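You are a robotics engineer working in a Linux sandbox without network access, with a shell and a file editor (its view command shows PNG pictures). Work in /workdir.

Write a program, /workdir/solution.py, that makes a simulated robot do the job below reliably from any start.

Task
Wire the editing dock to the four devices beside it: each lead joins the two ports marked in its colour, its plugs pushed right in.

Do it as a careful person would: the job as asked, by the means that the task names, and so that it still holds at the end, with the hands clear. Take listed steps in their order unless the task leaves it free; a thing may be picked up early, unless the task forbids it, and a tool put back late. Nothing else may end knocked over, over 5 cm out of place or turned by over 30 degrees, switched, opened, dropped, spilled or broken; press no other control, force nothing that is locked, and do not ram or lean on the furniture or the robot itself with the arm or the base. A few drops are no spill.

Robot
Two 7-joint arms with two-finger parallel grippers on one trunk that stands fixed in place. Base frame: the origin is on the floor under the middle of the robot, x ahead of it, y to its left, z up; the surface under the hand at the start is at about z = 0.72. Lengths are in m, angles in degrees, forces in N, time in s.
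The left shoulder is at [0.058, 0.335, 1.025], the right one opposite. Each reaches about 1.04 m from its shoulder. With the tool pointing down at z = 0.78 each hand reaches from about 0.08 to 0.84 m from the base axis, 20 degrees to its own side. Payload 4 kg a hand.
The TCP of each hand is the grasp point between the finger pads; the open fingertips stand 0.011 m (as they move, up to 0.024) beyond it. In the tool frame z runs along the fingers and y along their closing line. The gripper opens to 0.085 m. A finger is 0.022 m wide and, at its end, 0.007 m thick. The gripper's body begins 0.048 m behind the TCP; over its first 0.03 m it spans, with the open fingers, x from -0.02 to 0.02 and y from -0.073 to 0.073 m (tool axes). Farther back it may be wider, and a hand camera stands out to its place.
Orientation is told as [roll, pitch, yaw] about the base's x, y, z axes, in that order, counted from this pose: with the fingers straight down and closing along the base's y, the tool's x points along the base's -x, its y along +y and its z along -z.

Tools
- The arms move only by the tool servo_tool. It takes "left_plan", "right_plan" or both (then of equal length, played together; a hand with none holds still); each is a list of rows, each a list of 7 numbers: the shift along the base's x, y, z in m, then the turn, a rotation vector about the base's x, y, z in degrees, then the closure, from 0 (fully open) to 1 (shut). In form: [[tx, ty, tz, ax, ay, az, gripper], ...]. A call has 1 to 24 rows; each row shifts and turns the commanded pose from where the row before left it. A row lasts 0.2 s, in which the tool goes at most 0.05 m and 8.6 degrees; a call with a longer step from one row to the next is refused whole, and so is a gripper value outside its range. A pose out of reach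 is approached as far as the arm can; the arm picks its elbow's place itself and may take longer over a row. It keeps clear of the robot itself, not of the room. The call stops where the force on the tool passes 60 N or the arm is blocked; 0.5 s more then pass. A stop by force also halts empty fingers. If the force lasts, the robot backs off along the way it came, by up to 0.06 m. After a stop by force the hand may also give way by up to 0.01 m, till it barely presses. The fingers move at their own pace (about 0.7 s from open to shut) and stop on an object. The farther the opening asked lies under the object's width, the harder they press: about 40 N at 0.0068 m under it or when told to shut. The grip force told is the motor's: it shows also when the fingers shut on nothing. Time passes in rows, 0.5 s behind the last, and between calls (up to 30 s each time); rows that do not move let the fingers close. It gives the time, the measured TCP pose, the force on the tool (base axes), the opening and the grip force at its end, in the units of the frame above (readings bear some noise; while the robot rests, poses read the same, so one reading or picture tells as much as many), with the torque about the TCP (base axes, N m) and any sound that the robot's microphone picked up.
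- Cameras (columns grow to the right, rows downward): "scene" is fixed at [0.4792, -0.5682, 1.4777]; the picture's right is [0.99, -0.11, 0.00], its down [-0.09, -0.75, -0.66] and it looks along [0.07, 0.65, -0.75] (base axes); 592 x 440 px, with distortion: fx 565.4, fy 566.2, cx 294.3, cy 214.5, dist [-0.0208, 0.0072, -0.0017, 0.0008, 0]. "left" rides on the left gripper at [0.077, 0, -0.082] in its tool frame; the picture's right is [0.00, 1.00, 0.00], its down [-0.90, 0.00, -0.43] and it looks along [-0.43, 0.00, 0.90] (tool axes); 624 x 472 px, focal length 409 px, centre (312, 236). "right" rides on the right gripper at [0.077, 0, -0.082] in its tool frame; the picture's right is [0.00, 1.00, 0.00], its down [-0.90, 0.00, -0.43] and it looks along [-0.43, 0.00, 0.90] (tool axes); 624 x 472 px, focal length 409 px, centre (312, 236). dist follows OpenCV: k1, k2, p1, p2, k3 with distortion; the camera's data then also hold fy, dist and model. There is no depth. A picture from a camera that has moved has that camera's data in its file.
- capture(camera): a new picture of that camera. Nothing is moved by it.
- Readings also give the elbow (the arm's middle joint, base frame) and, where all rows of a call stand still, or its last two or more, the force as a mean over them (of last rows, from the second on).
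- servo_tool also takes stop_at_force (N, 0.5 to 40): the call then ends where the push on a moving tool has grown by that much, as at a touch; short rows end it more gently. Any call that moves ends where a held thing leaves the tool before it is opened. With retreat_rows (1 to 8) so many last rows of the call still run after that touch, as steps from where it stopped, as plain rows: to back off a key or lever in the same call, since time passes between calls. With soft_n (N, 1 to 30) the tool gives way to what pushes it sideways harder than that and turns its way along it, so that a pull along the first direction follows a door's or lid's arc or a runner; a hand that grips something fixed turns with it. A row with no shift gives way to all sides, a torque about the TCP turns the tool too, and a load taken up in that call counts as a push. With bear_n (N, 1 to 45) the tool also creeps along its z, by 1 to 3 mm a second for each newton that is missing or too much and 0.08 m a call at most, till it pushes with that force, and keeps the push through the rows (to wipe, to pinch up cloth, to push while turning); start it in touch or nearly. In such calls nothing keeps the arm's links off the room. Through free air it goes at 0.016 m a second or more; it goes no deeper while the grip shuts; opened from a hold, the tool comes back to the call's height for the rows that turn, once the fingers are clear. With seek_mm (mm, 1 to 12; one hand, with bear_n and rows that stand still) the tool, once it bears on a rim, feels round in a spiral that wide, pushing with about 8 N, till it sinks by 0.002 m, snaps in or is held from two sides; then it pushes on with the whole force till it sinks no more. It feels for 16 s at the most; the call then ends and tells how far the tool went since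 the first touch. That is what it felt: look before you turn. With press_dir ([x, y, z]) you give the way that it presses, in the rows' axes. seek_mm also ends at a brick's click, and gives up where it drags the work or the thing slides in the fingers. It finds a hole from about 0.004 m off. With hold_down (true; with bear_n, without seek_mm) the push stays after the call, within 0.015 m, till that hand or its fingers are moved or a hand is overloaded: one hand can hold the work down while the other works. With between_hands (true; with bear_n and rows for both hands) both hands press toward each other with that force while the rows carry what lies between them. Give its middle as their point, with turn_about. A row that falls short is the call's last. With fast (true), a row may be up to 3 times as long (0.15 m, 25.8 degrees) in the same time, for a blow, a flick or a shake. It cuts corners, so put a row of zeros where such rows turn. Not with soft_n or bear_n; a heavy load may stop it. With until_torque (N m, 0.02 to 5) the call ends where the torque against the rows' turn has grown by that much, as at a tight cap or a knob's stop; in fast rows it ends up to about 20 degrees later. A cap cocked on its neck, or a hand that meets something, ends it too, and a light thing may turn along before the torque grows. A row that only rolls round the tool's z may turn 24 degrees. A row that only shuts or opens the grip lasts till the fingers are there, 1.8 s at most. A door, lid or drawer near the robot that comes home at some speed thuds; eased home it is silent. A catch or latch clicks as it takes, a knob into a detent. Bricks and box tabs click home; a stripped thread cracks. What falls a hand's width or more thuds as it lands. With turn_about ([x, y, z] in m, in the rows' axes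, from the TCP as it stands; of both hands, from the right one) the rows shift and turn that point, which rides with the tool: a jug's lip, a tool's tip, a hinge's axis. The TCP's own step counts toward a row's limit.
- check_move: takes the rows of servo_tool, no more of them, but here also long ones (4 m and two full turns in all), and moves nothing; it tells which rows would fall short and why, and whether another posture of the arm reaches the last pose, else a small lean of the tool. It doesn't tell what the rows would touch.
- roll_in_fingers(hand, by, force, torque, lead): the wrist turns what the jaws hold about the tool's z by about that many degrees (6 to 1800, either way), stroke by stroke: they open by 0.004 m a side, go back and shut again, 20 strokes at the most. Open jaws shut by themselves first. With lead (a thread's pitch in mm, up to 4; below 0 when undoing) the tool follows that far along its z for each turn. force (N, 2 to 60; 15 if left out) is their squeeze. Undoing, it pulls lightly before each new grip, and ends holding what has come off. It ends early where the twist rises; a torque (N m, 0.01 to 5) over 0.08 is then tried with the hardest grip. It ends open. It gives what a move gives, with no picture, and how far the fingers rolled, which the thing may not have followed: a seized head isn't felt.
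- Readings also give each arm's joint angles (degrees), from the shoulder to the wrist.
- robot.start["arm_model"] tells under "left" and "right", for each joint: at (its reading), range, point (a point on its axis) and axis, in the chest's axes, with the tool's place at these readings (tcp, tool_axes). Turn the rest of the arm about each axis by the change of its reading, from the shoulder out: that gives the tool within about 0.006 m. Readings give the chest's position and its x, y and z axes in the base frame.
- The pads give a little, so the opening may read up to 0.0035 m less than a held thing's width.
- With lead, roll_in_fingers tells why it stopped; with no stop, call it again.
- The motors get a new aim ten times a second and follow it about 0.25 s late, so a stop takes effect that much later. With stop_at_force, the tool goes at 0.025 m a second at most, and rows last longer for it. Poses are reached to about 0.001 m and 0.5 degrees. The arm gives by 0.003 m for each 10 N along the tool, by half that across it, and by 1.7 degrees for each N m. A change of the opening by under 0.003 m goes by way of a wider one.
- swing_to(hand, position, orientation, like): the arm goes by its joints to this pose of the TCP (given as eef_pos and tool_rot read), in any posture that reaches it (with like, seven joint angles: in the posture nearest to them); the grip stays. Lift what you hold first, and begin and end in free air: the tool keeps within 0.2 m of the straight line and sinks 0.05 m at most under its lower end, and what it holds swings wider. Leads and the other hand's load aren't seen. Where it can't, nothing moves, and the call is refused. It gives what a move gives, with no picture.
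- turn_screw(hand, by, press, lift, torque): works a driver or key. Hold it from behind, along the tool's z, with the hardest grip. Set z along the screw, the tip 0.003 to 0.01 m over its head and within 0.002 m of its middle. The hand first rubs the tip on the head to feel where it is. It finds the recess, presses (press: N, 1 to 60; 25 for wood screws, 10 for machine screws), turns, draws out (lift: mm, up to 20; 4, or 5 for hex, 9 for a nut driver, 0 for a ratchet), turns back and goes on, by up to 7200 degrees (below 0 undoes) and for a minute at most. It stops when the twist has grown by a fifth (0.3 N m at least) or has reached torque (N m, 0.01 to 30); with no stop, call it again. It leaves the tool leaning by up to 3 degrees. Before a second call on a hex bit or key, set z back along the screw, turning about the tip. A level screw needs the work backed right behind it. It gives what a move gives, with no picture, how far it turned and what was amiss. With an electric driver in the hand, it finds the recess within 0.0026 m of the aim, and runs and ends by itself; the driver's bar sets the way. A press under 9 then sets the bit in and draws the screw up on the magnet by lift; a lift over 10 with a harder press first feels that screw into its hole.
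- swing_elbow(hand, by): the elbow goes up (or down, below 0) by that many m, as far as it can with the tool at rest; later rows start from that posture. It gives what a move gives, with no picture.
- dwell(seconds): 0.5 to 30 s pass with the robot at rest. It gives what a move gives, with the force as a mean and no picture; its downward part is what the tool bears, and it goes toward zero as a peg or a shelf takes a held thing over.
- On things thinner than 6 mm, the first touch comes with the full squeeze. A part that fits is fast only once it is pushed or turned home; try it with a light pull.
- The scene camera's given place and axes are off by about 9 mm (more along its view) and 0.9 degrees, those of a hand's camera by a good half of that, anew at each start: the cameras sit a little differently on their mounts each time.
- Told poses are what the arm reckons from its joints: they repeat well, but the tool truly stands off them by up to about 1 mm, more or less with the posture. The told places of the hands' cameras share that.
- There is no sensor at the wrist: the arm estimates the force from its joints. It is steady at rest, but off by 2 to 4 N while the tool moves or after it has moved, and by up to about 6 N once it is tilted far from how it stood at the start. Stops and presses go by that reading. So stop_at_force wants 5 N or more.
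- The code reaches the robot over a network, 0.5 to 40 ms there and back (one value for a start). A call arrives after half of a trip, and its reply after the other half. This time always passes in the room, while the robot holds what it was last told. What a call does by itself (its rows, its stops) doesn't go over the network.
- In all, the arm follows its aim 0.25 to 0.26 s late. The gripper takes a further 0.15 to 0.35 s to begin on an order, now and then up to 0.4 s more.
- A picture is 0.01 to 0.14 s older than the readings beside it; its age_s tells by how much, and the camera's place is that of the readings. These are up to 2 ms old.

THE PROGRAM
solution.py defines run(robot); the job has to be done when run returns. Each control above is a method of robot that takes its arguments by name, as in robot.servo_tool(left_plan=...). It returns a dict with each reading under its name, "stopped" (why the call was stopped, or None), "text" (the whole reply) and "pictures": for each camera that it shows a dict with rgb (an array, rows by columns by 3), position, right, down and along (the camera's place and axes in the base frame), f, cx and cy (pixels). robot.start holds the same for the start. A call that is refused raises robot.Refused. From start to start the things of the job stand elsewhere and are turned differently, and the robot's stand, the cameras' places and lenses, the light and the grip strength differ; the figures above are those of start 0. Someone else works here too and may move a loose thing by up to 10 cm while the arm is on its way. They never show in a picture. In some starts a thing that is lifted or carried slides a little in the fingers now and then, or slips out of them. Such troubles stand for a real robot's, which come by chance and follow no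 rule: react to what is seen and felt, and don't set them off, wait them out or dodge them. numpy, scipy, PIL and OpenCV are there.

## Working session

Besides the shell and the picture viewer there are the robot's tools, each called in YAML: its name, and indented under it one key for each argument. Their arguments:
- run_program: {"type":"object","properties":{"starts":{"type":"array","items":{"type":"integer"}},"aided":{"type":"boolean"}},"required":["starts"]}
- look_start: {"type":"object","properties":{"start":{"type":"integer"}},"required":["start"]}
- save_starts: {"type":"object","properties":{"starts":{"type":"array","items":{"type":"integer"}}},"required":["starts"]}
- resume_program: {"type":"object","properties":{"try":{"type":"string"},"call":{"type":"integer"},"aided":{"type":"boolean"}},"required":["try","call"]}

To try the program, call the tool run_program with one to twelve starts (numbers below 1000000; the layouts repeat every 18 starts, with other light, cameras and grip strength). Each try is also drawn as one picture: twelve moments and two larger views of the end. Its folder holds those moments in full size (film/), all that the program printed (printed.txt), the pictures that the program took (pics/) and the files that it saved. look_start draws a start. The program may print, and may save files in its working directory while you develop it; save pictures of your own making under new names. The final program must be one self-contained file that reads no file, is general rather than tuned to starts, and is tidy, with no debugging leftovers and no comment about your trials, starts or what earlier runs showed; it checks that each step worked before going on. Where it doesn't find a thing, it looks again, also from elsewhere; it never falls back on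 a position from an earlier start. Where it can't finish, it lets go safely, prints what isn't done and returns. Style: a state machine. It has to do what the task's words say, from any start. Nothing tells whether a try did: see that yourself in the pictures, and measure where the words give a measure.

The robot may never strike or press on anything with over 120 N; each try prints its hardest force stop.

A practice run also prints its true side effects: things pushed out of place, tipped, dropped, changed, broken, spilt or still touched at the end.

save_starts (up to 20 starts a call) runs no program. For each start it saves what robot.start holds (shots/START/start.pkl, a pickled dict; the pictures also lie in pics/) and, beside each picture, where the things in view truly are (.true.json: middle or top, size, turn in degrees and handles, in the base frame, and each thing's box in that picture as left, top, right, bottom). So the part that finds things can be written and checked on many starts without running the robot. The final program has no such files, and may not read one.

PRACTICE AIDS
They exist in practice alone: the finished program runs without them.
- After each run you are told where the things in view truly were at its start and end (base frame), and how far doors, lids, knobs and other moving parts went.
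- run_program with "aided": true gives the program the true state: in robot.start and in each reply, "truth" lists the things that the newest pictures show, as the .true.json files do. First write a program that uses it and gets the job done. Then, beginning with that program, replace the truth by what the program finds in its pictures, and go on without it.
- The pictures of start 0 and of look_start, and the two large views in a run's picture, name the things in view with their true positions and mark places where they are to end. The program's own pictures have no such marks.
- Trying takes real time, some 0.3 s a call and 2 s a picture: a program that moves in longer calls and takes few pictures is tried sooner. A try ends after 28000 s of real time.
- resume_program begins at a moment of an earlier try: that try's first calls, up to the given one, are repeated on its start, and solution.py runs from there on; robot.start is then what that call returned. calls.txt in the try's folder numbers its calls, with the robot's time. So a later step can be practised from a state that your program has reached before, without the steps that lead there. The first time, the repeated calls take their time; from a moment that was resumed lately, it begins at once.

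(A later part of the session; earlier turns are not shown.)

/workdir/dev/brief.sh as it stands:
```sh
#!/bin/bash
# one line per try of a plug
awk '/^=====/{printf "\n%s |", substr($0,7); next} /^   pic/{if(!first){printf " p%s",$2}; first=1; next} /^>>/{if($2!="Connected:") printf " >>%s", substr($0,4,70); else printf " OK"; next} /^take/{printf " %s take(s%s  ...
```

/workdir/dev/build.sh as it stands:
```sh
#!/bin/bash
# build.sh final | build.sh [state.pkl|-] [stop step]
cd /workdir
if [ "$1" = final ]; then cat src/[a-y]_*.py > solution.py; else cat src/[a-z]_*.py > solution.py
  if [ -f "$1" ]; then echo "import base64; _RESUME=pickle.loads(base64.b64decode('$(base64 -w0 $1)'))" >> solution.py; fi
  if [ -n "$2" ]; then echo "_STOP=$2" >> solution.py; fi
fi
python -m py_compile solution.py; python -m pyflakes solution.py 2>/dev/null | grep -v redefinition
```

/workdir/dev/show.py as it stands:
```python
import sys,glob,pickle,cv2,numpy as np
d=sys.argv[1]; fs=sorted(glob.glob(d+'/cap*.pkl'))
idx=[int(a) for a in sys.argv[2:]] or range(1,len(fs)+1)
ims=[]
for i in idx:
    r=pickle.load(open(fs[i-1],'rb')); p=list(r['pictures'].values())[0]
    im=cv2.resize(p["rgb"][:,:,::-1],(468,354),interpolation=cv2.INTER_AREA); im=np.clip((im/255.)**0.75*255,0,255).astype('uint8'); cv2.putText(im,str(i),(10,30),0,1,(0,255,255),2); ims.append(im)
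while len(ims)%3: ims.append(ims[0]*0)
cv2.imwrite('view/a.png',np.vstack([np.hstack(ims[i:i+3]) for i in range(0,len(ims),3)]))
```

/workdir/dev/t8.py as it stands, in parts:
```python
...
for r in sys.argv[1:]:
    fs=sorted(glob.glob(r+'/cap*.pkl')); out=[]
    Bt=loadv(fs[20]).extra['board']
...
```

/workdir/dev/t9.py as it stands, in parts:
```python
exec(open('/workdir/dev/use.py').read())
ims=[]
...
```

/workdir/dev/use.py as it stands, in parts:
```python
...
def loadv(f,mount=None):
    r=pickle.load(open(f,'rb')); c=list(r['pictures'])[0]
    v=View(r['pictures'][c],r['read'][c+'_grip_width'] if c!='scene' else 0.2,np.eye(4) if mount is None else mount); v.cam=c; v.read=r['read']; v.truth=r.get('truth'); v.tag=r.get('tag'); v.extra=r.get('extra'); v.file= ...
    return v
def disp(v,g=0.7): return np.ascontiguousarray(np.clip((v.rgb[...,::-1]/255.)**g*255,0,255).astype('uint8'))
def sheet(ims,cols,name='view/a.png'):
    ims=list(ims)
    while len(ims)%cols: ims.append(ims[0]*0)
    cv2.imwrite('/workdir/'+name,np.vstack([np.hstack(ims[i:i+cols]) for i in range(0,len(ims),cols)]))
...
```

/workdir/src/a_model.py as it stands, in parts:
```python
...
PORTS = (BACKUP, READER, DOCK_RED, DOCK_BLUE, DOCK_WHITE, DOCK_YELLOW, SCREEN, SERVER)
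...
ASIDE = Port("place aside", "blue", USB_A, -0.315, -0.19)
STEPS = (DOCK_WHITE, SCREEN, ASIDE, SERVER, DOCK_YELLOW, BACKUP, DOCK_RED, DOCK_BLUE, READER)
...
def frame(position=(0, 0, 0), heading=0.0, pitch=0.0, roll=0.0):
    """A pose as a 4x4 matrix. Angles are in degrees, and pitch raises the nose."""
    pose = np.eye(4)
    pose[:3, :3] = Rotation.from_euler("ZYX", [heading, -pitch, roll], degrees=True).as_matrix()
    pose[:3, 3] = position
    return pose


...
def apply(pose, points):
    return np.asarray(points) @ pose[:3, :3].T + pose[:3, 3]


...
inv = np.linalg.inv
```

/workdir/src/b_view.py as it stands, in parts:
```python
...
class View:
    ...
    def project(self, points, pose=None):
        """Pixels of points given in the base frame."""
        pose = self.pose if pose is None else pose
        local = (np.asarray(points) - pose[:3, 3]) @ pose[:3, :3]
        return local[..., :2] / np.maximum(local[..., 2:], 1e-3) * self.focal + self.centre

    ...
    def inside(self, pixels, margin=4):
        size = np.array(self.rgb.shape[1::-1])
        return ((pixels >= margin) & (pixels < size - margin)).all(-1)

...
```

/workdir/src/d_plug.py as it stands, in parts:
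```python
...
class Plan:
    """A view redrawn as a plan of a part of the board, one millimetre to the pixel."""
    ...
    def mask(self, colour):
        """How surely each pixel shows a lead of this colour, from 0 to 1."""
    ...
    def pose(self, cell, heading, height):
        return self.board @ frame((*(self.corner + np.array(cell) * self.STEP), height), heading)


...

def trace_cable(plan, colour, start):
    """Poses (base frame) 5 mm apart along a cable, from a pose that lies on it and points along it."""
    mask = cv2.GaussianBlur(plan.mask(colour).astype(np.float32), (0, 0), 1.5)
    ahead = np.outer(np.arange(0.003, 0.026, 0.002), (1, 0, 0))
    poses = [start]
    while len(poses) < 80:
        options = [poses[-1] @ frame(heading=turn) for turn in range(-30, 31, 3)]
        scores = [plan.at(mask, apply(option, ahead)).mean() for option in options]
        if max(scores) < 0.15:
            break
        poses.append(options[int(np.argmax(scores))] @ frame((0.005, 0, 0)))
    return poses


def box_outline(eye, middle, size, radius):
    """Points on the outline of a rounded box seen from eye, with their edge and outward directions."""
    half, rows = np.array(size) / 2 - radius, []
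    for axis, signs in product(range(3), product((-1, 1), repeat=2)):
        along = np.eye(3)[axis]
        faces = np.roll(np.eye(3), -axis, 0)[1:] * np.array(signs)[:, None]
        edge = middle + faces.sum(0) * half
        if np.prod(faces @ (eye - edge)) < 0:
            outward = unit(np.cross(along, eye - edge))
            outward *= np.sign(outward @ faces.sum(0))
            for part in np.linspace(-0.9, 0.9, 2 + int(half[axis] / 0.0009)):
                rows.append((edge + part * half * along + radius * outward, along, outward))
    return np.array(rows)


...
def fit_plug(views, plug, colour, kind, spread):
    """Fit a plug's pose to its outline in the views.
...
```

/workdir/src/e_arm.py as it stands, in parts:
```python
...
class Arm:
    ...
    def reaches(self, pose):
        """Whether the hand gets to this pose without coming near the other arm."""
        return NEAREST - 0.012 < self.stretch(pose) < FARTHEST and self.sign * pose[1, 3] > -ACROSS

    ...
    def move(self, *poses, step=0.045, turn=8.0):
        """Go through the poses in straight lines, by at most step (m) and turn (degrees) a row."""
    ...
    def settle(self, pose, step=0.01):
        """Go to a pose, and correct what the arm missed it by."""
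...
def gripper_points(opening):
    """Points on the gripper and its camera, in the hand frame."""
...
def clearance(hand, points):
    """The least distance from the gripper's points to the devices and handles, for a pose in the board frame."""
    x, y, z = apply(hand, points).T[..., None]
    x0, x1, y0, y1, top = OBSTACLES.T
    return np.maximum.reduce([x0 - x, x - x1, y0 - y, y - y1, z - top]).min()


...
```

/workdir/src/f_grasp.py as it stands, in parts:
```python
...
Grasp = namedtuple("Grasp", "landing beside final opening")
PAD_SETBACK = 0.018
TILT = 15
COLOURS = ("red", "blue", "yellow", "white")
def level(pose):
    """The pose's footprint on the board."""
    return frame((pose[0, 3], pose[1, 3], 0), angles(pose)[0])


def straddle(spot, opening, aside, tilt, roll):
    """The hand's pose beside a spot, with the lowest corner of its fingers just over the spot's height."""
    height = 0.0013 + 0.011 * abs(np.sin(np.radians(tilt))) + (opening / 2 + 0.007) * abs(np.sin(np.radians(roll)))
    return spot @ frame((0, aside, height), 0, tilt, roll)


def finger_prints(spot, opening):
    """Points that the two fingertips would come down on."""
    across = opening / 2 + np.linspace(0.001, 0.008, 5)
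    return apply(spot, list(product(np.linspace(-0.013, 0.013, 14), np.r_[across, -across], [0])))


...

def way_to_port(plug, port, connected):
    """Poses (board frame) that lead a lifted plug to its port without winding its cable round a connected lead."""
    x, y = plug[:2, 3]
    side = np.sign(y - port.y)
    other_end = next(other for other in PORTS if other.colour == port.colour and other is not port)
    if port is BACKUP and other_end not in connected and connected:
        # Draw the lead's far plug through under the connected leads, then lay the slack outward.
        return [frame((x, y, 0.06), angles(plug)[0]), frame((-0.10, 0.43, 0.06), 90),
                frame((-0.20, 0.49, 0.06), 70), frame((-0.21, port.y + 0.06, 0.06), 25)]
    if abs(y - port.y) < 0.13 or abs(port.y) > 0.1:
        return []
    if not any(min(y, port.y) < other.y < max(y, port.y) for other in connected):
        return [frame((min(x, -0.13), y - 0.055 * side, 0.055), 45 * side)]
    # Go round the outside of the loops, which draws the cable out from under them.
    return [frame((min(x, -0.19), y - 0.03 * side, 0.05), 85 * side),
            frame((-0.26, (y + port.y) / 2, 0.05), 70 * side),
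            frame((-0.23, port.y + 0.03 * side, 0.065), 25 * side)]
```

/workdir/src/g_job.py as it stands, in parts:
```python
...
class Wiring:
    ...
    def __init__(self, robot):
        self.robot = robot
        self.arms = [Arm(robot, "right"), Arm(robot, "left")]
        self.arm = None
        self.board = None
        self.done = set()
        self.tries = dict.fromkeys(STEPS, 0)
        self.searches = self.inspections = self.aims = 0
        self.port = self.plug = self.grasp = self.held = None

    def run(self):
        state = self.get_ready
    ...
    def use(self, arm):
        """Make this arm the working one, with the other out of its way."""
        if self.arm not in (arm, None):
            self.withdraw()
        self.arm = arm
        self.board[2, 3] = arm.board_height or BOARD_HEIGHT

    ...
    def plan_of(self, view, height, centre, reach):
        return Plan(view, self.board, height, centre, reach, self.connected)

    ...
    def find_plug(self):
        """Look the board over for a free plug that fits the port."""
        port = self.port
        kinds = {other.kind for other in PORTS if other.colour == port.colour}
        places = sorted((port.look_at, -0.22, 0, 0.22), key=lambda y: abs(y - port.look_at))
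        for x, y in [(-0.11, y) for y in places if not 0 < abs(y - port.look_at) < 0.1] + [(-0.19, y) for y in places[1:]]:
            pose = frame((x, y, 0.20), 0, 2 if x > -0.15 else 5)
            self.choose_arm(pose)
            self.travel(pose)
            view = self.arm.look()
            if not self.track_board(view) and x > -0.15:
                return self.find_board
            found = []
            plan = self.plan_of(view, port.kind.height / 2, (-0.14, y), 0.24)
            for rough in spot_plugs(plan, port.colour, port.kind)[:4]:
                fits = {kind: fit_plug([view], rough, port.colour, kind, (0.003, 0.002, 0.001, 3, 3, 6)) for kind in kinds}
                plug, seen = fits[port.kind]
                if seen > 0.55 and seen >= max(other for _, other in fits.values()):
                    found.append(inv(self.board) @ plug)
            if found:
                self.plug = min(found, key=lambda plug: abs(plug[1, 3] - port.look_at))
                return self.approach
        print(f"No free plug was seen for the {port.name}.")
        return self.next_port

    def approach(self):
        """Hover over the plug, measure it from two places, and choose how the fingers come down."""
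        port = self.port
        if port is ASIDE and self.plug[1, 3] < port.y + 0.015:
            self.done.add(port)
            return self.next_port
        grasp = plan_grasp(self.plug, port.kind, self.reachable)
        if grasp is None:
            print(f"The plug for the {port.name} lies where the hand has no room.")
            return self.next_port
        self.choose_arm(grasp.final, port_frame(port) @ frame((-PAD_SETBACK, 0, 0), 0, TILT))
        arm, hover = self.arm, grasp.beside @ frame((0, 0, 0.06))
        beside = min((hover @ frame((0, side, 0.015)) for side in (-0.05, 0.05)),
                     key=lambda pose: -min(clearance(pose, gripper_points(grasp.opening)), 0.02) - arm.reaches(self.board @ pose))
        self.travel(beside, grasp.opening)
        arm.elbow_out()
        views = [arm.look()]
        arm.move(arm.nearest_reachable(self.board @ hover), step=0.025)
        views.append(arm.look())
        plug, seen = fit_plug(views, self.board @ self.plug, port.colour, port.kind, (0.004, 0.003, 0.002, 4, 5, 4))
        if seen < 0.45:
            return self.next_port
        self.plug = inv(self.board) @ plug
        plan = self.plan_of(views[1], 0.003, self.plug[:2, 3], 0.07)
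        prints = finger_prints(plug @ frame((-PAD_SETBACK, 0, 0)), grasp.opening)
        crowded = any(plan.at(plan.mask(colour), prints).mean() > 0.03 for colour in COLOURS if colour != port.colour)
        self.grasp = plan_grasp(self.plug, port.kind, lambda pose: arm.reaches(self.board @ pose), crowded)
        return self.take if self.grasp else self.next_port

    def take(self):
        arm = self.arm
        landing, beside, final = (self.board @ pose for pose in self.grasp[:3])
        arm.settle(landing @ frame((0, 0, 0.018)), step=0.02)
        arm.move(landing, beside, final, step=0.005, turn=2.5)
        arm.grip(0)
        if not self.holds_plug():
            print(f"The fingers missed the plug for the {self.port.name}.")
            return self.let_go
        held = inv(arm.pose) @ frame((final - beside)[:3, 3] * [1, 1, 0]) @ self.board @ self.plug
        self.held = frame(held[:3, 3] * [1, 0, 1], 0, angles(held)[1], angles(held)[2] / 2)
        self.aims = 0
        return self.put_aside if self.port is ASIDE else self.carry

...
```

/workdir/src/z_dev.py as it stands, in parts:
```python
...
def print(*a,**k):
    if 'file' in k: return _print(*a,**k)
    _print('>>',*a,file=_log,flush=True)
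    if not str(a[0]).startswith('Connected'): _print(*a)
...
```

View /workdir/view/a.png

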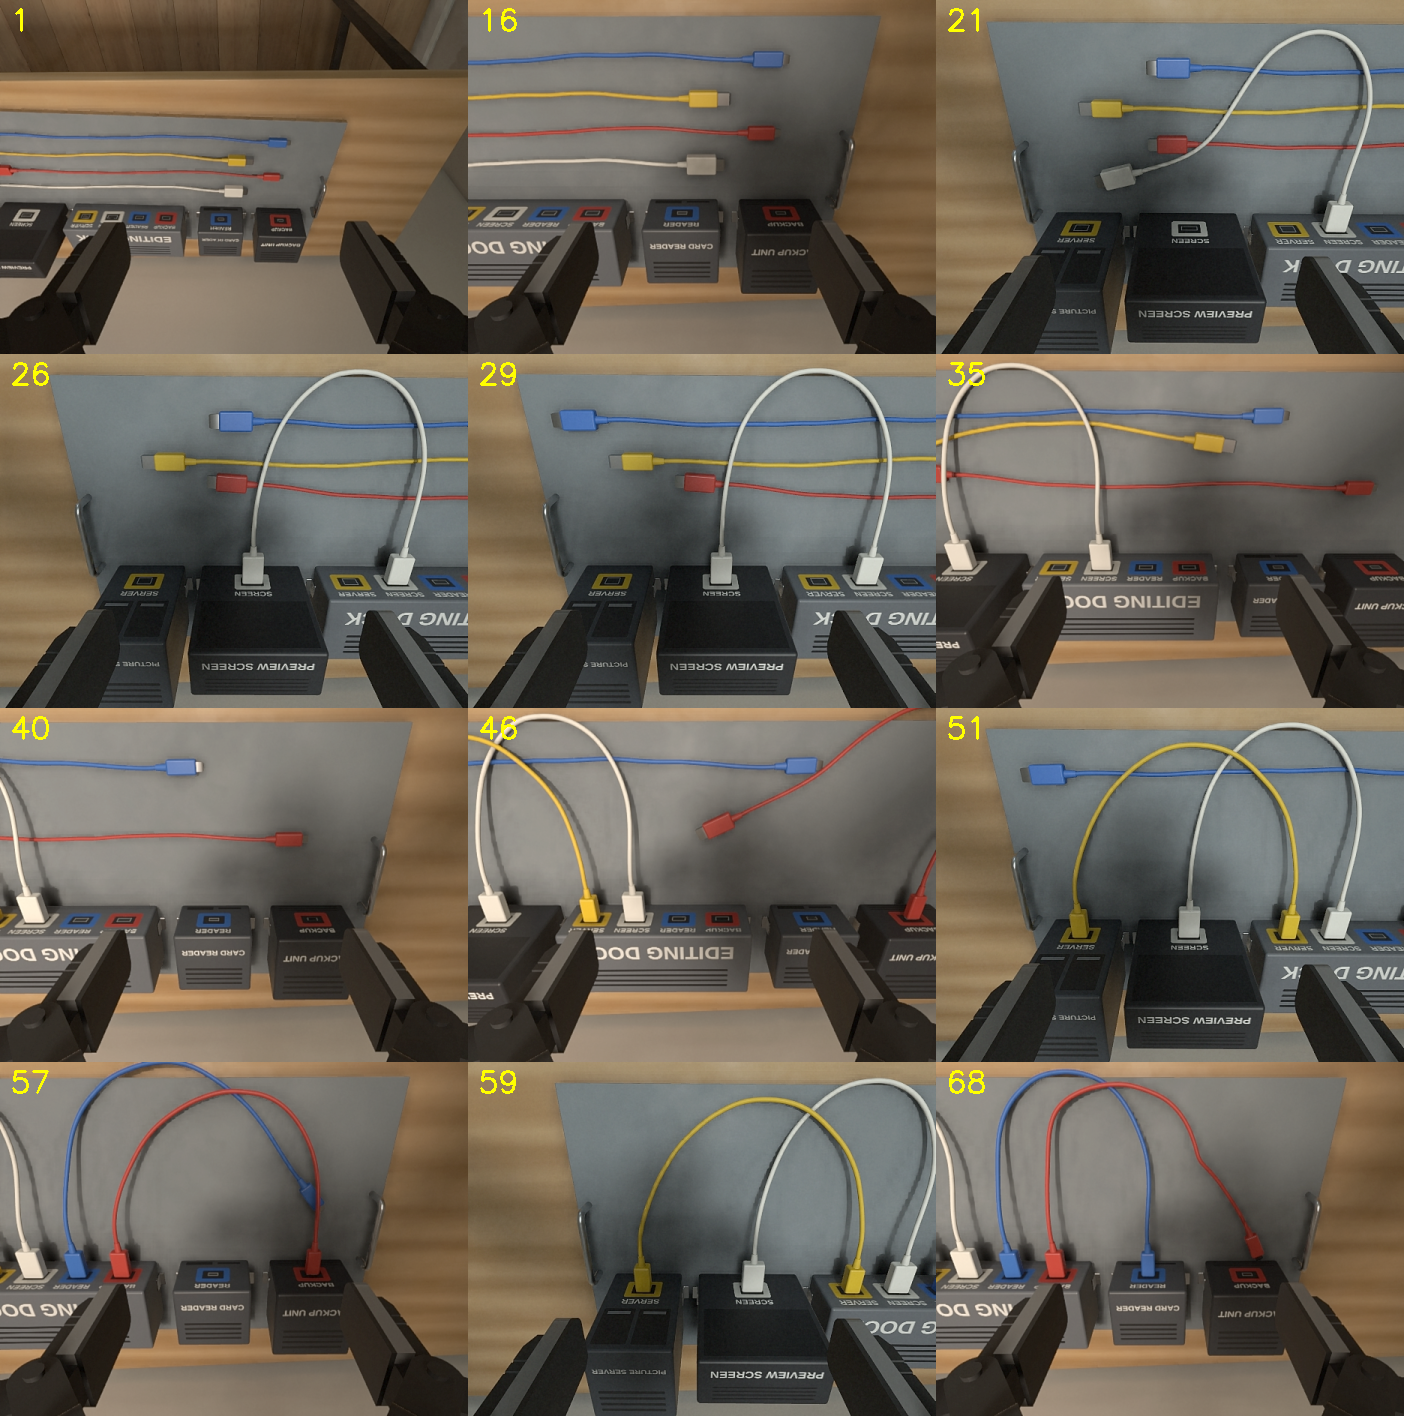

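```bash
cd /workdir && sed -n 188,276p runs/014_start22/log.txt | cut -c1-220; python dev/show.py runs/014_start22 57 58 60 61 62 63
```

```text
===== dock (blue) try 1
find_plug left t=290 c=191 
   pic 51 right
   board 2 rings [ 0.1  0.8 -0. ] [ 0. -0.  0.]
   fit blue USB-C 1 seen 0.19 at [-153.6 -315.9    5.1] [-89.1   0.6  -0. ] moved [-2.1  0.4  0.1] [ 0.9  0.6 -0. ] err [ 0.9 -0.1  0.6] [-0.8  0.6 -0. ]
   fit blue USB-A 1 seen 0.98 at [-153.4 -316.     4.4] [-88.2  -1.5   0.2] moved [-2.   0.6 -0.6] [ 1.8 -1.5  0.2] err [ 0.9  0.1 -0.2] [ 0.2 -1.5  0.2]
   fit blue USB-C 1 seen 0.15 at [-155.9 -277.     5.4] [95.2  0.   0. ] moved [-11.   -0.6   0.4] [-2.3  0.   0. ] err [-38.2  -1.3   0.9] [-176.4    0.     0. ]
   fit blue USB-A 1 seen 0.35 at [-160.7 -270.1    5. ] [102.6  -0.1  -0.6] moved [-3.6  3.2  0. ] [ 5.1 -0.1 -0.6] err [-45.2  -5.9   0.5] [-169.    -0.1   -0.6]
approach right t=296 c=195 
   pic 52 right
   pic 53 right
   fit blue USB-A 2 seen 0.98 at [-153.6 -316.5    4.3] [-88.4  -0.7   0.4] moved [ 0.5 -0.3 -0. ] [-0.3  0.8  0.1] err [ 1.4 -0.1 -0.2] [-0.1 -0.7  0.4]
take right t=303 c=200 slide 12 aside 0 tilt 15 roll 0 [ -56  -78 -152]
carry right t=308 c=203 w 0.0171 held [16.9 -0.  -7.8] [  0.  -15.6  -0. ] dev [-0.3  0.3  0.5] [-0.3 -0.1  0.4]
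aim right t=314 c=205  [ -63  -79 -122]
   pic 54 right
   fit blue USB-A 1 seen 0.80 at [-84.4  23.1  48.5] [ 0.1  1.4 -0.5] moved [ 0.6 -0.1  0.5] [ 0.1  1.  -0.4] err [ 2.4  0.5 -0.4] [ 0.5  0.4 -0.5]
   board 0 rings [0. 0. 0.] [-0. -0.  0.]
   board 0 rings [0. 0. 0.] [-0. -0.  0.]
   pic 55 right
   board 3 rings [ 0.5 -0.7  0. ] [ 0.1 -0.   0. ]
insert right t=320 c=210 w 0.0167 held [17.7 -0.1 -7.5] [  0.1 -14.6  -0.4] [-65 -75 -77]
   call 215 right F [-0.1  0.8 -1.2] w 0.0167 stopped in row 3 (right hand): it sank and bears again, or is held from two sides; the commanded pose is now the measured one ['the right tool went since the first touch: [0.
release right t=327 c=215 plug at [ 1.   0.  -0.6] [ 0.1 -0.6 -1.5] stretch 0.713
   pic 56 right
   board 5 rings [-0.4 -0.   0. ] [-0. -0.  0.]
   fit blue USB-A 1 seen 0.95 at [ 0.1 23.8 32. ] [-0.   0.1 -0.3] moved [1.1 0.3 0. ] [-0.   0.1 -0.3] err [0.9 0.5 0.8] [ 0.4  1.1 -0.3]
   fit blue USB-A 1 seen 0.95 at [-0.  23.8 32.1] [-0.   0.1 -0.3] moved [7.  0.3 0.1] [-0.   0.1 -0.3] err [0.8 0.5 0.8] [ 0.4  1.1 -0.3]
>> Connected: dock (blue).
next_port right t=331 c=219 
===== card reader try 1
find_plug right t=331 c=219 
   pic 57 left
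   board 5 rings [-0.1 -0.7  0. ] [-0.1 -0.   0. ]
   fit blue USB-C 1 seen 0.32 at [-72.4 275.8   4.2] [26.6 -0.5 -0.2] moved [-3.7 -0.6 -0.3] [-10.9  -0.5  -0.2] err [-7.2 -2.   0.4] [-12.   -0.5  -0.2]
   fit blue USB-A 1 seen 0.73 at [-68.  281.7   4.4] [38.2 -0.5 -0.3] moved [ 3.5  1.4 -0.1] [ 0.7 -0.5 -0.3] err [ 0.  -0.1  0.7] [-0.4 -0.5 -0.3]
   pic 58 left
   board 6 rings [-0.2  0.4 -0. ] [-0. -0.  0.]
   pic 59 right
   board 3 rings [0.3 0.5 0. ] [ 0. -0.  0.]
   pic 60 left
   board 3 rings [-0.1 -0.6  0. ] [ 0.1 -0.   0. ]
   fit blue USB-C 1 seen 0.76 at [-67.6 281.3   4.5] [37.6 -0.7  0.2] moved [ 3.5  0.8 -0. ] [ 0.1 -0.7  0.2] err [ 0.1 -0.3  0.8] [-1.  -0.7  0.2]
   fit blue USB-A 1 seen 0.74 at [-67.5 281.    4.2] [35.3 -1.4  0. ] moved [ 3.4  0.5 -0.3] [-2.2 -1.4  0. ] err [-0.  -0.6  0.5] [-3.3 -1.4  0. ]
approach left t=350 c=231 
   pic 61 left
   pic 62 left
   fit blue USB-C 2 seen 0.86 at [-68.5 282.    5.8] [39.1 -0.8  5.7] moved [-0.3  1.1  1.3] [ 1.5 -0.2  5.6] err [-0.2  0.8  2.1] [ 0.5 -0.8  5.7]
take left t=354 c=235 slide 12 aside 0 tilt 15 roll 0 [-54 -60 -89]
carry left t=360 c=239 w 0.0141 held [17.   0.  -5.8] [ -0.  -15.6   2.9] dev [ 0.  -0.3 -0. ] [ 0.1 -0.2  0. ]
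aim left t=361 c=240  [-53 -60 -89]
   call 241 left F [ 0.  -1.4 -1.5] w 0.0141  ['heard: pop']
   pic 63 left
   fit blue USB-C 1 seen 0.57 at [-84.6 168.5  48.3] [-0.1 -0.8 -0.9] moved [-0.2  0.3 -0.3] [-0.1 -0.7 -0.6] err [-0.7  0.7  1.3] [ 0.3 -1.8 -0.9]
   board 1 rings [0.3 0.7 0. ] [-0.1 -0.   0. ]
insert left t=363 c=242 w 0.0141 held [16.8  0.4 -6. ] [ -0.  -16.3   2.2] [-63 -53 -62]
   call 245 left F [-1.7 -1.3 -1.6] w 0.0141 stopped in row 3 (left hand): it sank and bears again, or is held from two sides; the commanded pose is now the measured one ['the left tool went since the first touch: [0.008
release left t=379 c=245 plug at [ 0.9 -0.  -0.2] [-0.3  0.2  3.7] stretch 0.580
   pic 64 left
   board 4 rings [-0.1 -0.6  0. ] [-0. -0.  0.]
   fit blue USB-C 1 seen 1.00 at [ -0.4 167.9  32.1] [-0.4  0.3  0.1] moved [ 0.6 -0.1  0.1] [-0.4  0.3  0.1] err [ 0.9 -0.6  0.8] [-0.1 -1.7  0.1]
   fit blue USB-C 1 seen 1.00 at [ -0.5 167.9  32.2] [-0.4  0.4  0.1] moved [ 6.5 -0.1  0.2] [-0.4  0.4  0.1] err [ 0.7 -0.6  0.9] [-0.1 -1.6  0.1]
>> Connected: card reader.
next_port left t=383 c=249 
inspect left t=383 c=249 
   pic 65 left
   board 3 rings [0.  0.1 0. ] [-0. -0.  0.]
   fit blue USB-C 1 seen 0.96 at [ -0.4 167.4  32.1] [-0.3  0.1 -0. ] moved [ 0.6 -0.6  0.1] [-0.3  0.1 -0. ] err [ 0.9 -0.9  0.8] [ 0.  -1.9 -0. ]
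   fit blue USB-C 1 seen 0.96 at [ -0.5 167.4  32.1] [-0.4  0.2 -0. ] moved [ 6.5 -0.6  0.1] [-0.4  0.2 -0. ] err [ 0.7 -0.9  0.8] [-0.  -1.8 -0. ]
   fit red USB-C 1 seen 0.17 at [ -7.7 275.   31.9] [-0.2 -0.3 -0. ] moved [-6.7 -0.  -0.1] [-0.2 -0.3 -0. ] err [ -6.4 -16.9  28.1] [-25.9  -0.3  -0. ]
   fit red USB-C 1 seen 0.17 at [ -7.8 275.   32. ] [-0.2 -0.2 -0. ] moved [-0.8  0.  -0. ] [-0.2 -0.2 -0. ] err [ -6.5 -16.8  28.2] [-25.9  -0.2  -0. ]
>> The plug of the backup unit is not right in.
   pic 66 left
   board 6 rings [0.3 0.1 0. ] [ 0. -0.  0.]
   fit white HDMI 1 seen 0.95 at [ -0.2 -23.7  32.2] [-0.6  0.6 -0.2] moved [ 0.8 -0.2  0.2] [-0.6  0.6 -0.2] err [0.4 0.3 0.4] [-0.2  0.6 -0.2]
   fit white HDMI 1 seen 0.95 at [ -0.3 -23.7  32.2] [-0.6  0.7 -0.2] moved [ 6.7 -0.2  0.2] [-0.6  0.7 -0.2] err [0.3 0.3 0.5] [-0.2  0.7 -0.2]
   fit blue USB-A 1 seen 1.00 at [-0.1 23.7 32. ] [-0.3  0.   0. ] moved [0.9 0.2 0. ] [-0.3  0.   0. ] err [1.1 0.3 0.3] [-1.  0.  0.]
   fit blue USB-A 1 seen 1.00 at [-0.2 23.7 32.1] [-0.3  0.1  0. ] moved [6.8 0.2 0.1] [-0.3  0.1  0. ] err [1.  0.3 0.3] [-1.   0.1  0. ]
   fit red USB-A 1 seen 0.98 at [-0.1 70.5 32.1] [0.2 0.2 0.1] moved [ 0.9 -0.   0.1] [0.2 0.2 0.1] err [1.3 0.3 0. ] [ 0.5 -0.8  0.1]
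   fit red USB-A 1 seen 0.98 at [-0.2 70.5 32.1] [0.2 0.3 0.1] moved [ 6.8 -0.   0.1] [0.2 0.3 0.1] err [1.2 0.3 0.1] [ 0.5 -0.7  0.1]
   fit yellow RJ45 1 seen 0.91 at [ -0.2 -70.6  32. ] [-0.2  0.   0.1] moved [ 0.8 -0.1  0. ] [-0.2  0.   0.1] err [ 0.2 -0.   0.3] [-0.9  0.   0.1]
   fit yellow RJ45 1 seen 0.91 at [ -0.2 -70.6  32.1] [-0.3  0.1  0.1] moved [ 6.8 -0.1  0.1] [-0.3  0.1  0.1] err [ 0.1 -0.   0.3] [-0.9  0.1  0.1]
   pic 67 right
   board 3 rings [-0.5  0.4  0. ] [ 0. -0.  0.]
   fit yellow RJ45 1 seen 0.96 at [   0.1 -283.    32.1] [0.2 0.1 0. ] moved [ 1.1 -0.   0.1] [0.2 0.1 0. ] err [0.2 0.2 0.5] [0.6 0.1 0. ]
   fit yellow RJ45 1 seen 0.96 at [  -0.  -283.    32.1] [0.2 0.2 0. ] moved [ 7.  -0.   0.1] [0.2 0.2 0. ] err [0.1 0.2 0.6] [0.5 0.2 0. ]
   fit white HDMI 1 seen 0.97 at [  -0.3 -172.1   32.3] [ 0.   0.6 -0. ] moved [0.7 0.4 0.3] [ 0.   0.6 -0. ] err [-0.1  0.2  0.4] [ 0.4 -0.4 -0. ]
   fit white HDMI 1 seen 0.97 at [  -0.3 -172.1   32.3] [ 0.   0.7 -0. ] moved [6.7 0.4 0.3] [ 0.   0.7 -0. ] err [-0.2  0.2  0.5] [ 0.4 -0.3 -0. ]
next_port right t=397 c=259 
```

View /workdir/view/a.png

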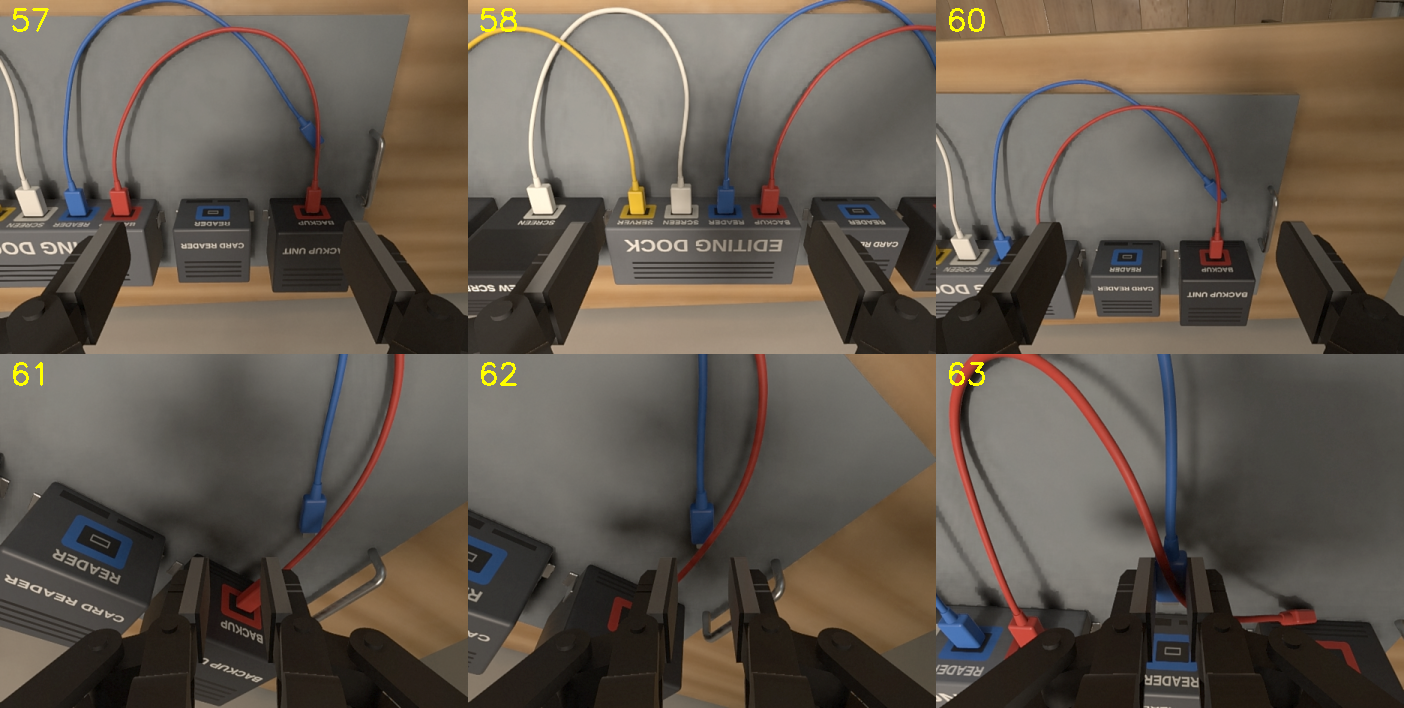

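```bash
cd /workdir && python - <<'EOF'
import re
p='src/d_plug.py'; s=open(p).read()
a=s.index('def trace_cable'); b=s.index('def box_outline')
trace=s[a:b]; open('dev/trace_cable.txt','w').write(trace)
s=s[:a]+'''def spot_cables(views, board, centre, colours, connected):
    """Points (board frame) near a place at which all views that see them, two at least, show one of these colours."""
    points = []
    for height in np.arange(0.003, 0.035, 0.003):
        plans = [Plan(view, board, height, centre, 0.08, connected) for view in views]
        seen = np.sum([plan.valid for plan in plans], 0) >= 2
        for colour in colours:
            cells = np.argwhere(seen & np.all([(plan.mask(colour) > 0.6) | ~plan.valid for plan in plans], 0))
            points.append(np.c_[plans[0].corner + cells * Plan.STEP, np.full(len(cells), height)])
    return np.vstack(points)


'''+s[b:]
open(p,'w').write(s)
EOF
cat > dev/t10.py <<'EOF'
exec(open('/workdir/dev/use.py').read())
ims=[]
for d in sys.argv[1:]:
    fs=sorted(glob.glob(d+'/cap*.pkl')); vs=[loadv(f) for f in fs]
    for i,v in enumerate(vs[:-1]):
        if v.tag=='approach' and vs[i-1].tag=='find_plug' and vs[i+1].tag=='approach':
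            views=vs[i-1:i+2]
            for w in views: w.mount=w.extra['mount']
            e=v.extra; B=e['board']; port=STEPS[e['port']]; plug=e['plug']
            t=time.time()
            done={STEPS[k] for k in e['done']}-{ASIDE}
            C=spot_cables(views,B,apply(plug,(-0.035,0,0)),[c for c in ("red","blue","yellow","white") if c!=port.colour],done)
            out=[]
            for sl in (0.012,0,-0.012,-0.024,-0.036,-0.048,-0.06,-0.072):
                hand=straddle(level(plug)@frame((sl-PAD_SETBACK,0,0)),port.kind.width+0.008,0,15,0)
                x,y,_=apply(inv(hand),C).T; m=(abs(x)<0.015)&(abs(y)<port.kind.width/2+0.014)
                out.append('%d/%d'%((C[m,2]<0.007).sum(),(C[m,2]>0.007).sum()))
            print(d[-7:],i+1,port.name,len(C),' '.join(out),'%.2fs'%(time.time()-t))
            im=disp(views[2])
            for q,z in zip(views[2].project(apply(B,C)),C[:,2]): cv2.circle(im,tuple(q.astype(int)),0,(0,255,0) if z<0.007 else (255,0,255))
            cv2.putText(im,str(i+1),(10,30),0,1,(0,255,255),2)
            ims.append(im[:330,100:520])
sheet(ims[:12],4)
EOF
python dev/t10.py runs/014_start22
```

```text
start22 17 dock (white) 4888 0/0 0/0 0/0 0/0 0/0 0/0 0/0 0/0 0.19s
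start22 22 preview screen 6926 0/0 0/0 0/0 0/0 120/102 425/507 776/1114 662/1088 0.37s
start22 27 place aside 8242 0/0 0/0 0/39 10/187 65/253 100/151 77/41 3/0 0.35s
start22 30 picture server 8697 0/0 0/0 0/0 16/23 232/824 413/1743 371/1920 177/1362 0.27s
start22 36 dock (yellow) 3914 0/0 0/0 6/0 33/3 77/12 126/14 151/25 162/30 0.31s
start22 41 backup unit 131 0/0 0/0 0/0 0/0 0/0 0/0 0/0 0/0 0.31s
start22 47 dock (red) 2558 0/0 0/0 0/0 0/0 0/0 0/0 8/29 191/572 0.30s
start22 52 dock (blue) 1803 0/0 0/0 0/0 0/0 48/154 151/309 227/361 215/212 0.32s
start22 61 card reader 1170 0/362 0/367 0/323 0/191 0/54 0/0 0/0 0/0 0.26s
start22 69 backup unit 0 0/0 0/0 0/0 0/0 0/0 0/0 0/0 0/0 0.34s
```

View /workdir/view/a.png

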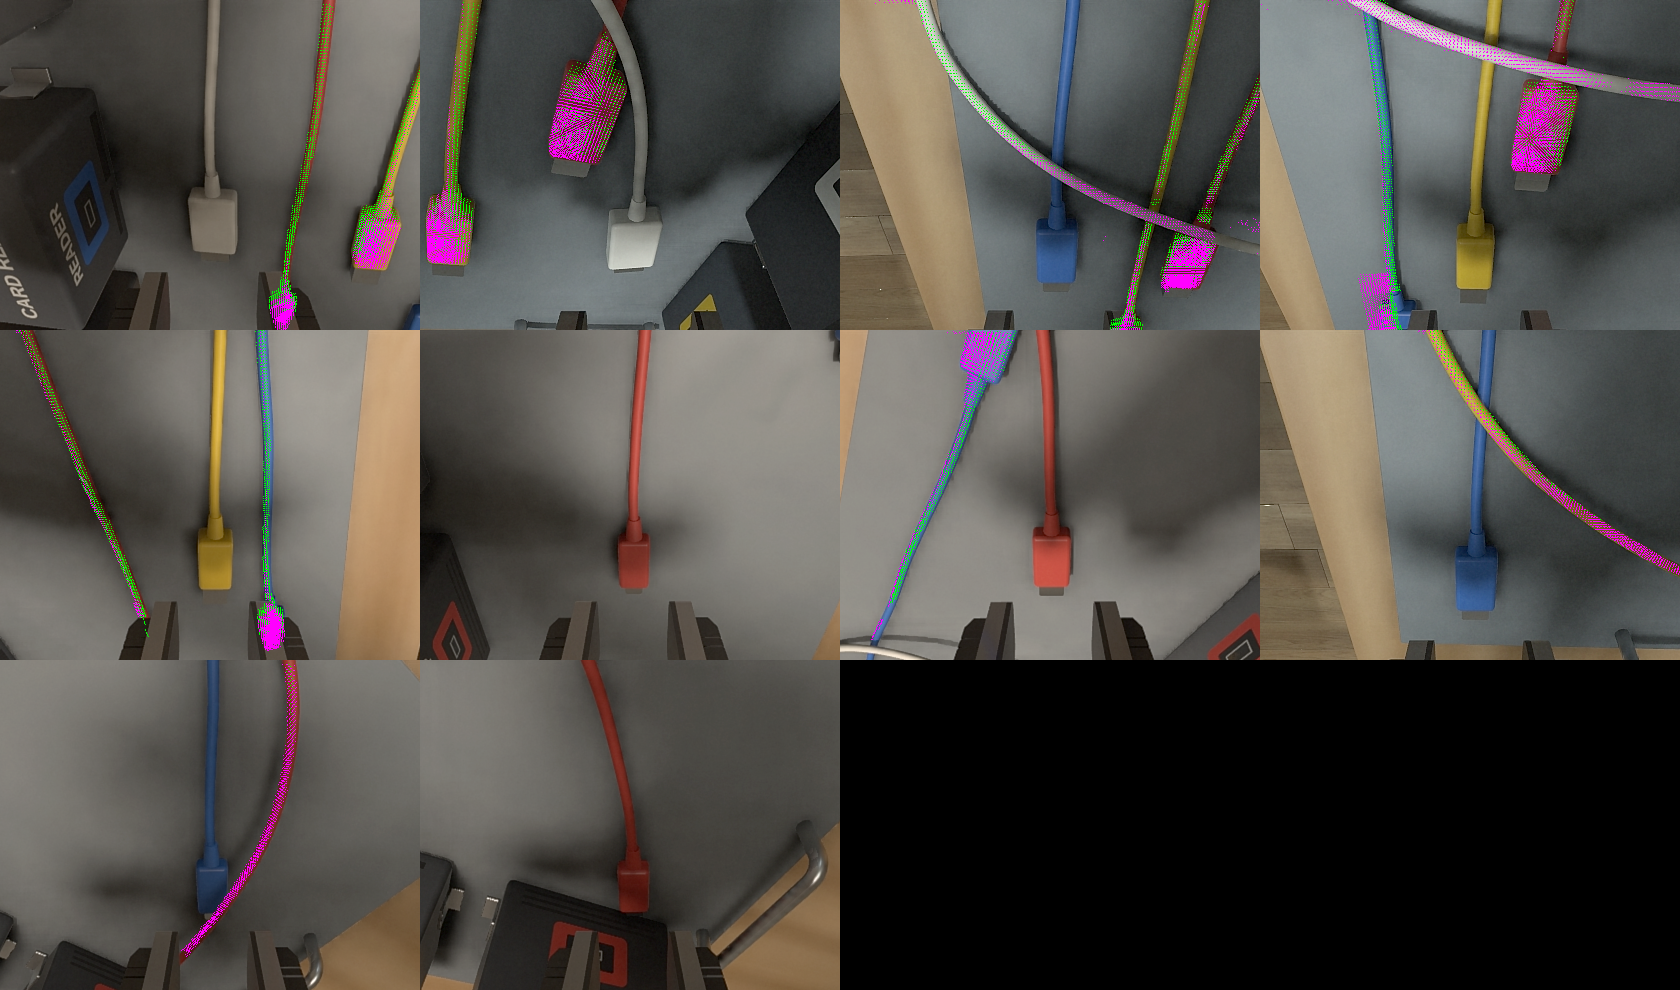

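```bash
cd /workdir && python - <<'EOF'
p='src/f_grasp.py'; s=open(p).read()
a=s.index('def finger_prints'); b=s.index('def way_to_port')
s=s[:a]+'''def under_fingers(cables, hand, opening):
    """The cables' points that the fingers would meet, or get between them, on coming down to this pose."""
    x, y, _ = apply(inv(hand), cables).T
    return cables[(abs(x) < 0.015) & (abs(y) < opening / 2 + 0.01)]


def landing_places(spot, port, connected):
    """Places in line with a grasp spot, the best first: near it, and inside any loop that its port is inside."""
    loops = [(a.y, b.y) for a, b in combinations(connected, 2) if a.colour == b.colour and (a.y > port.y) != (b.y > port.y)]
    places = [spot @ frame((0.012 * step, 0, 0)) for step in (0, 1, 2, 3, -1, -2, -3, -4, -5, -6)]
    return sorted(places, key=lambda place: any((a > place[1, 3]) == (b > place[1, 3]) for a, b in loops))


def plan_grasp(spot, width, reaches, landings=None, cables=np.zeros((0, 3))):
    """How to take hold of a thing of this width at a spot (board frame), or None.

    Where a cable runs over the spot, the fingers come down clear of it and shove it away as they slide there.
    Close to a device they come down leaning away from it, and draw the thing aside as they straighten.
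    """
    opening = width + 0.008
    points = gripper_points(opening)
    raised = cables[cables[:, 2] > 0.007]

    def free(*poses):
        return all(reaches(pose) and clearance(pose, points) > 0.003 for pose in poses)

    leans = [(0, 0)] + [(side * shift, -side * roll) for roll, shift, side in
                        product((5, 10, 14), (0.008, 0.016, 0.024, 0.032), (1, -1))]
    postures = [(tilt, aside, roll) for tilts in ((TILT, 22, 28), (8, 1), (-8, -18))
                for (aside, roll), tilt in product(leans, tilts)
                if free(straddle(spot, opening, aside, tilt, 0), straddle(spot, opening, 0, tilt, roll))]
    for place, (tilt, aside, roll) in product(landings or [spot], postures):
        landing = straddle(place, opening, 0, tilt, roll)
        if len(under_fingers(raised, landing, opening)) < 20 and free(landing, landing @ frame((0, 0, 0.04))):
            poses = landing, straddle(spot, opening, 0, tilt, roll), straddle(spot, opening, aside, tilt, 0)
            # Over a cable that lies on the board, the fingertips stay a cable's thickness higher.
            trodden = sum((under_fingers(cables, pose, opening)[:, 2] < 0.007).sum() for pose in poses[:2]) > 20
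            return Grasp(*(frame((0, 0, max(0.003 * trodden - spot[2, 3], 0))) @ pose for pose in poses), opening)
    return None


'''+s[b:]
s=s.replace('''def straddle(''','''def grasp_spot(plug, kind):
    """The place under a plug where the fingertips go."""
    underside = apply(plug, (-0.025, 0, 0))[2] - kind.height / 2
    return level(plug) @ frame((-PAD_SETBACK, 0, max(underside - 0.001, 0)))


def straddle(''')
open(p,'w').write(s)

p='src/g_job.py'; s=open(p).read()
s=s.replace("self.port = self.plug = self.grasp = self.held = None","self.port = self.overview = self.plug = self.grasp = self.held = None")
s=s.replace('''        kinds = {other.kind for other in PORTS if other.colour == port.colour}
''','''        kinds = {other.kind for other in PORTS if other.colour == port.colour and other not in self.done}
''')
s=s.replace('''                fits = {kind: fit_plug([view], rough, port.colour, kind, (0.003, 0.002, 0.001, 3, 3, 6)) for kind in kinds}
                plug, seen = fits[port.kind]
                if seen > 0.55 and seen >= max(other for _, other in fits.values()):
                    found.append(inv(self.board) @ plug)
            if found:
                self.plug = min(found, key=lambda plug: abs(plug[1, 3] - port.look_at))
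''','''                fits = {kind: fit_lying_plug(view, rough, port.colour, kind) for kind in kinds}
                plug, seen = fits[port.kind]
                if seen > 0.55 and seen >= max(other for _, other in fits.values()):
                    found.append(inv(self.board) @ plug)
            if found:
                self.overview, self.plug = view, min(found, key=lambda plug: abs(plug[1, 3] - port.look_at))
''')
s=s.replace("grasp = plan_grasp(self.plug, port.kind, self.reachable)","grasp = plan_grasp(grasp_spot(self.plug, port.kind), port.kind.width, self.reachable)")
a=s.index("        plan = self.plan_of(views[1], 0.003"); b=s.index("        return self.take if self.grasp")
s=s[:a]+'''        spot = grasp_spot(self.plug, port.kind)
        others = [colour for colour in COLOURS if colour != port.colour]
        cables = spot_cables([self.overview, *views], self.board, apply(spot, (-0.017, 0, 0)), others, self.connected)
        self.grasp = plan_grasp(spot, port.kind.width, lambda pose: arm.reaches(self.board @ pose),
                                landing_places(spot, port, self.connected), cables)
'''+s[b:]
s=s.replace('''        arm.settle(landing @ frame((0, 0, 0.018)), step=0.02)
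        arm.move(landing, beside, final, step=0.005, turn=2.5)
''','''        slide = (landing - beside)[:3, 3]
        if slide.any():
            arm.move(frame(slide) @ arm.pose, step=0.025)
        arm.settle(landing @ frame((0, 0, 0.018)), step=0.02)
        arm.move(landing, beside, final, step=0.005, turn=2.5)
''')
s=s.replace('''        self.aims = 0
        return self.put_aside''','''        self.aims = 0
        if slide.any():
            arm.move(frame(slide + (0, 0, 0.003)) @ arm.pose, step=0.01)
        return self.put_aside''')
open(p,'w').write(s)

p='src/d_plug.py'; s=open(p).read()
s=s.rstrip('\n')+'''


def fit_lying_plug(view, rough, colour, kind):
    """Fit a spotted plug. One that is partly hidden is spotted a little off, so it gets further tries."""
    fits = []
    for ahead in (0, 0.004, -0.004):
        fits.append(fit_plug([view], rough @ frame((ahead, 0, 0)), colour, kind, (0.003, 0.002, 0.001, 3, 3, 6)))
        if fits[-1][1] > 0.7:
            break
    return max(fits, key=lambda fit: fit[1])
'''
open(p,'w').write(s)
EOF
bash dev/build.sh runs/014_start22/state_219.pkl; tail -5 runs/014_start22/calls.txt; sed -n 217,221p runs/014_start22/calls.txt | cut -c1-200
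```

```text
290 436.2 s servo_tool
291 438.5 s servo_tool
292 438.6 s capture
293 439.6 s servo_tool
294 441.8 s servo_tool
217 329.4 s servo_tool
218 331.1 s servo_tool
219 331.1 s capture
220 332.1 s servo_tool
221 335.2 s servo_tool
```

resume_program:
  try: "014_start22"
  call: 219
  aided: true

```text
start 22: the program ran to its end; ended at 383 s after 37 calls; force stops 0; side effects: none; picture: runs/015_start22/film.png
truly, at the start (base frame, m): red lead middle [0.646, 0.086, 0.733]; red plug middle [0.636, -0.134, 0.736], turned 177.0 degrees; red plug middle [0.656, 0.304, 0.735], turned -3.0 degrees; blue lead middle [0.574, 0.089, 0.733]; blue plug middle [0.564, -0.131, 0.736], turned 177.0 degrees; blue plug middle [0.584, 0.307, 0.735], turned -3.0 degrees; white lead middle [0.679, 0.023, 0.734]; white plug middle [0.689, 0.242, 0.736], turned -3.0 degrees; white plug middle [0.669, -0.195, 0.736], turned 177.0 degrees; yellow lead middle [0.607, 0.027, 0.734]; yellow plug middle [0.618, 0.249, 0.737], turned -3.0 degrees; yellow plug middle [0.597, -0.196, 0.737], turned 177.0 degrees; dock board middle [0.686, 0.053, 0.788], turned -93.0 degrees
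truly, at the end (base frame, m): red lead middle [0.613, 0.238, 0.747]; red plug middle [0.714, 0.122, 0.763], turned -93.0 degrees; blue lead middle [0.603, 0.153, 0.745]; blue plug middle [0.712, 0.075, 0.763], turned -92.0 degrees; blue plug middle [0.719, 0.22, 0.762], turned -93.0 degrees; white lead middle [0.594, -0.031, 0.746]; white plug middle [0.709, 0.028, 0.763], turned -93.0 degrees; white plug middle [0.702, -0.12, 0.763], turned -93.0 degrees; yellow lead middle [0.597, -0.117, 0.746]; yellow plug middle [0.711, -0.019, 0.763], turned -92.0 degrees; yellow plug middle [0.701, -0.231, 0.763], turned -93.0 degrees
All four leads are connected.
```

```bash
cd /workdir; bash dev/brief.sh runs/015_start22; grep -E "^(take|carry|aim|insert|release)|call" runs/015_start22/log.txt | cut -c1-200; ls runs/015_start22/cap* | wc -l; python dev/show.py runs/015_start22 1 3 4 5 6 7
```

```text
card reader try 1 | p1 left take(s-46 a0 t15 r0) OK inspect >>All four leads are connected.

take left t=342 c=227 slide -46 aside 0 tilt 15 roll 0 [-55 -60 -88]
carry left t=351 c=232 w 0.0141 held [17.4  0.  -4.6] [  0.  -16.6   1.3] dev [-45.1  -0.3  16. ] [ 0.   0.  -0.1]
aim left t=352 c=233  [-52 -57 -97]
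insert left t=354 c=235 w 0.0141 held [17.5  0.1 -4.7] [ -0.2 -16.7   0.6] [-60 -51 -65]
   call 240 left F [-0.9 -0.4 -1.5] w 0.0141 stopped in row 3 (left hand): it sank and bears again, or is held from two sides; the commanded pose is now the measured one ['the left tool went since the
release left t=363 c=240 plug at [-0.8  0.2  0.5] [ 0.2 -0.  -0. ] stretch 0.576
8
```

View /workdir/view/a.png

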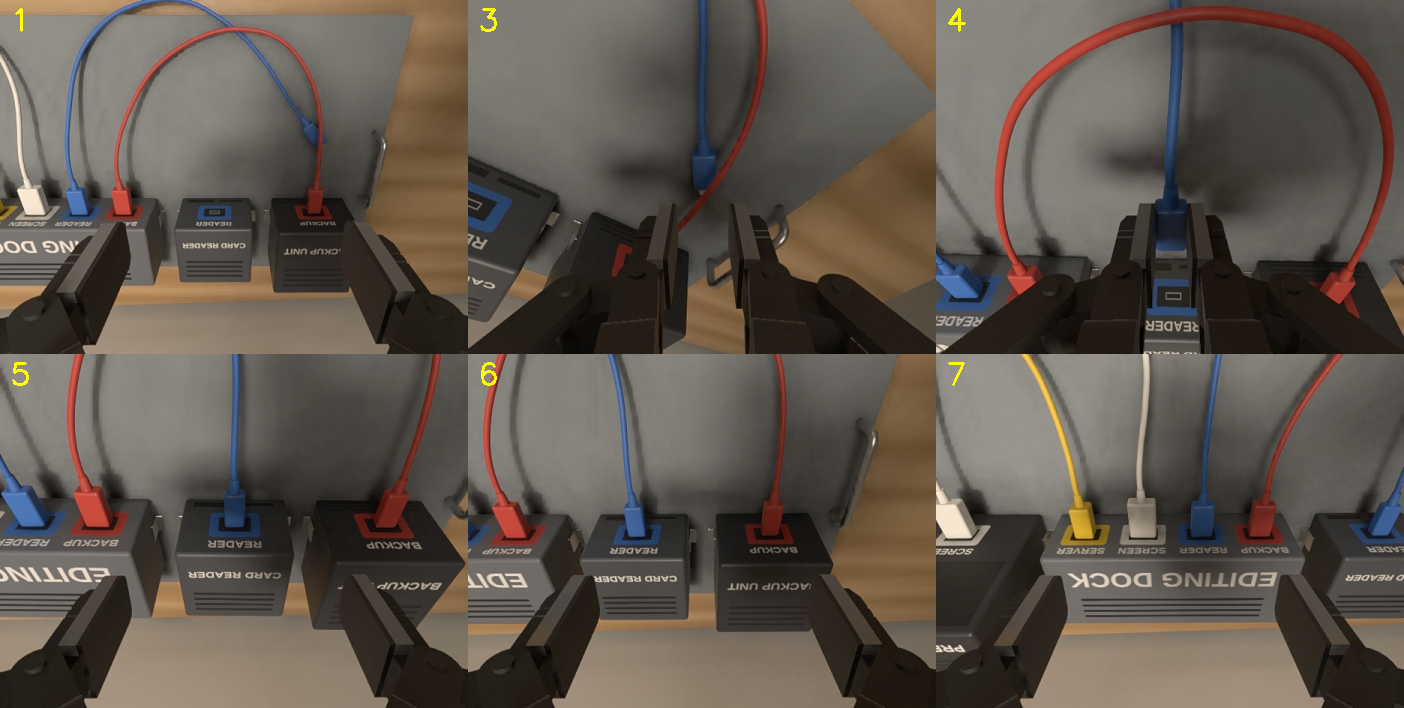

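```bash
cd /workdir && bash dev/build.sh
```

```text
(no output)
```

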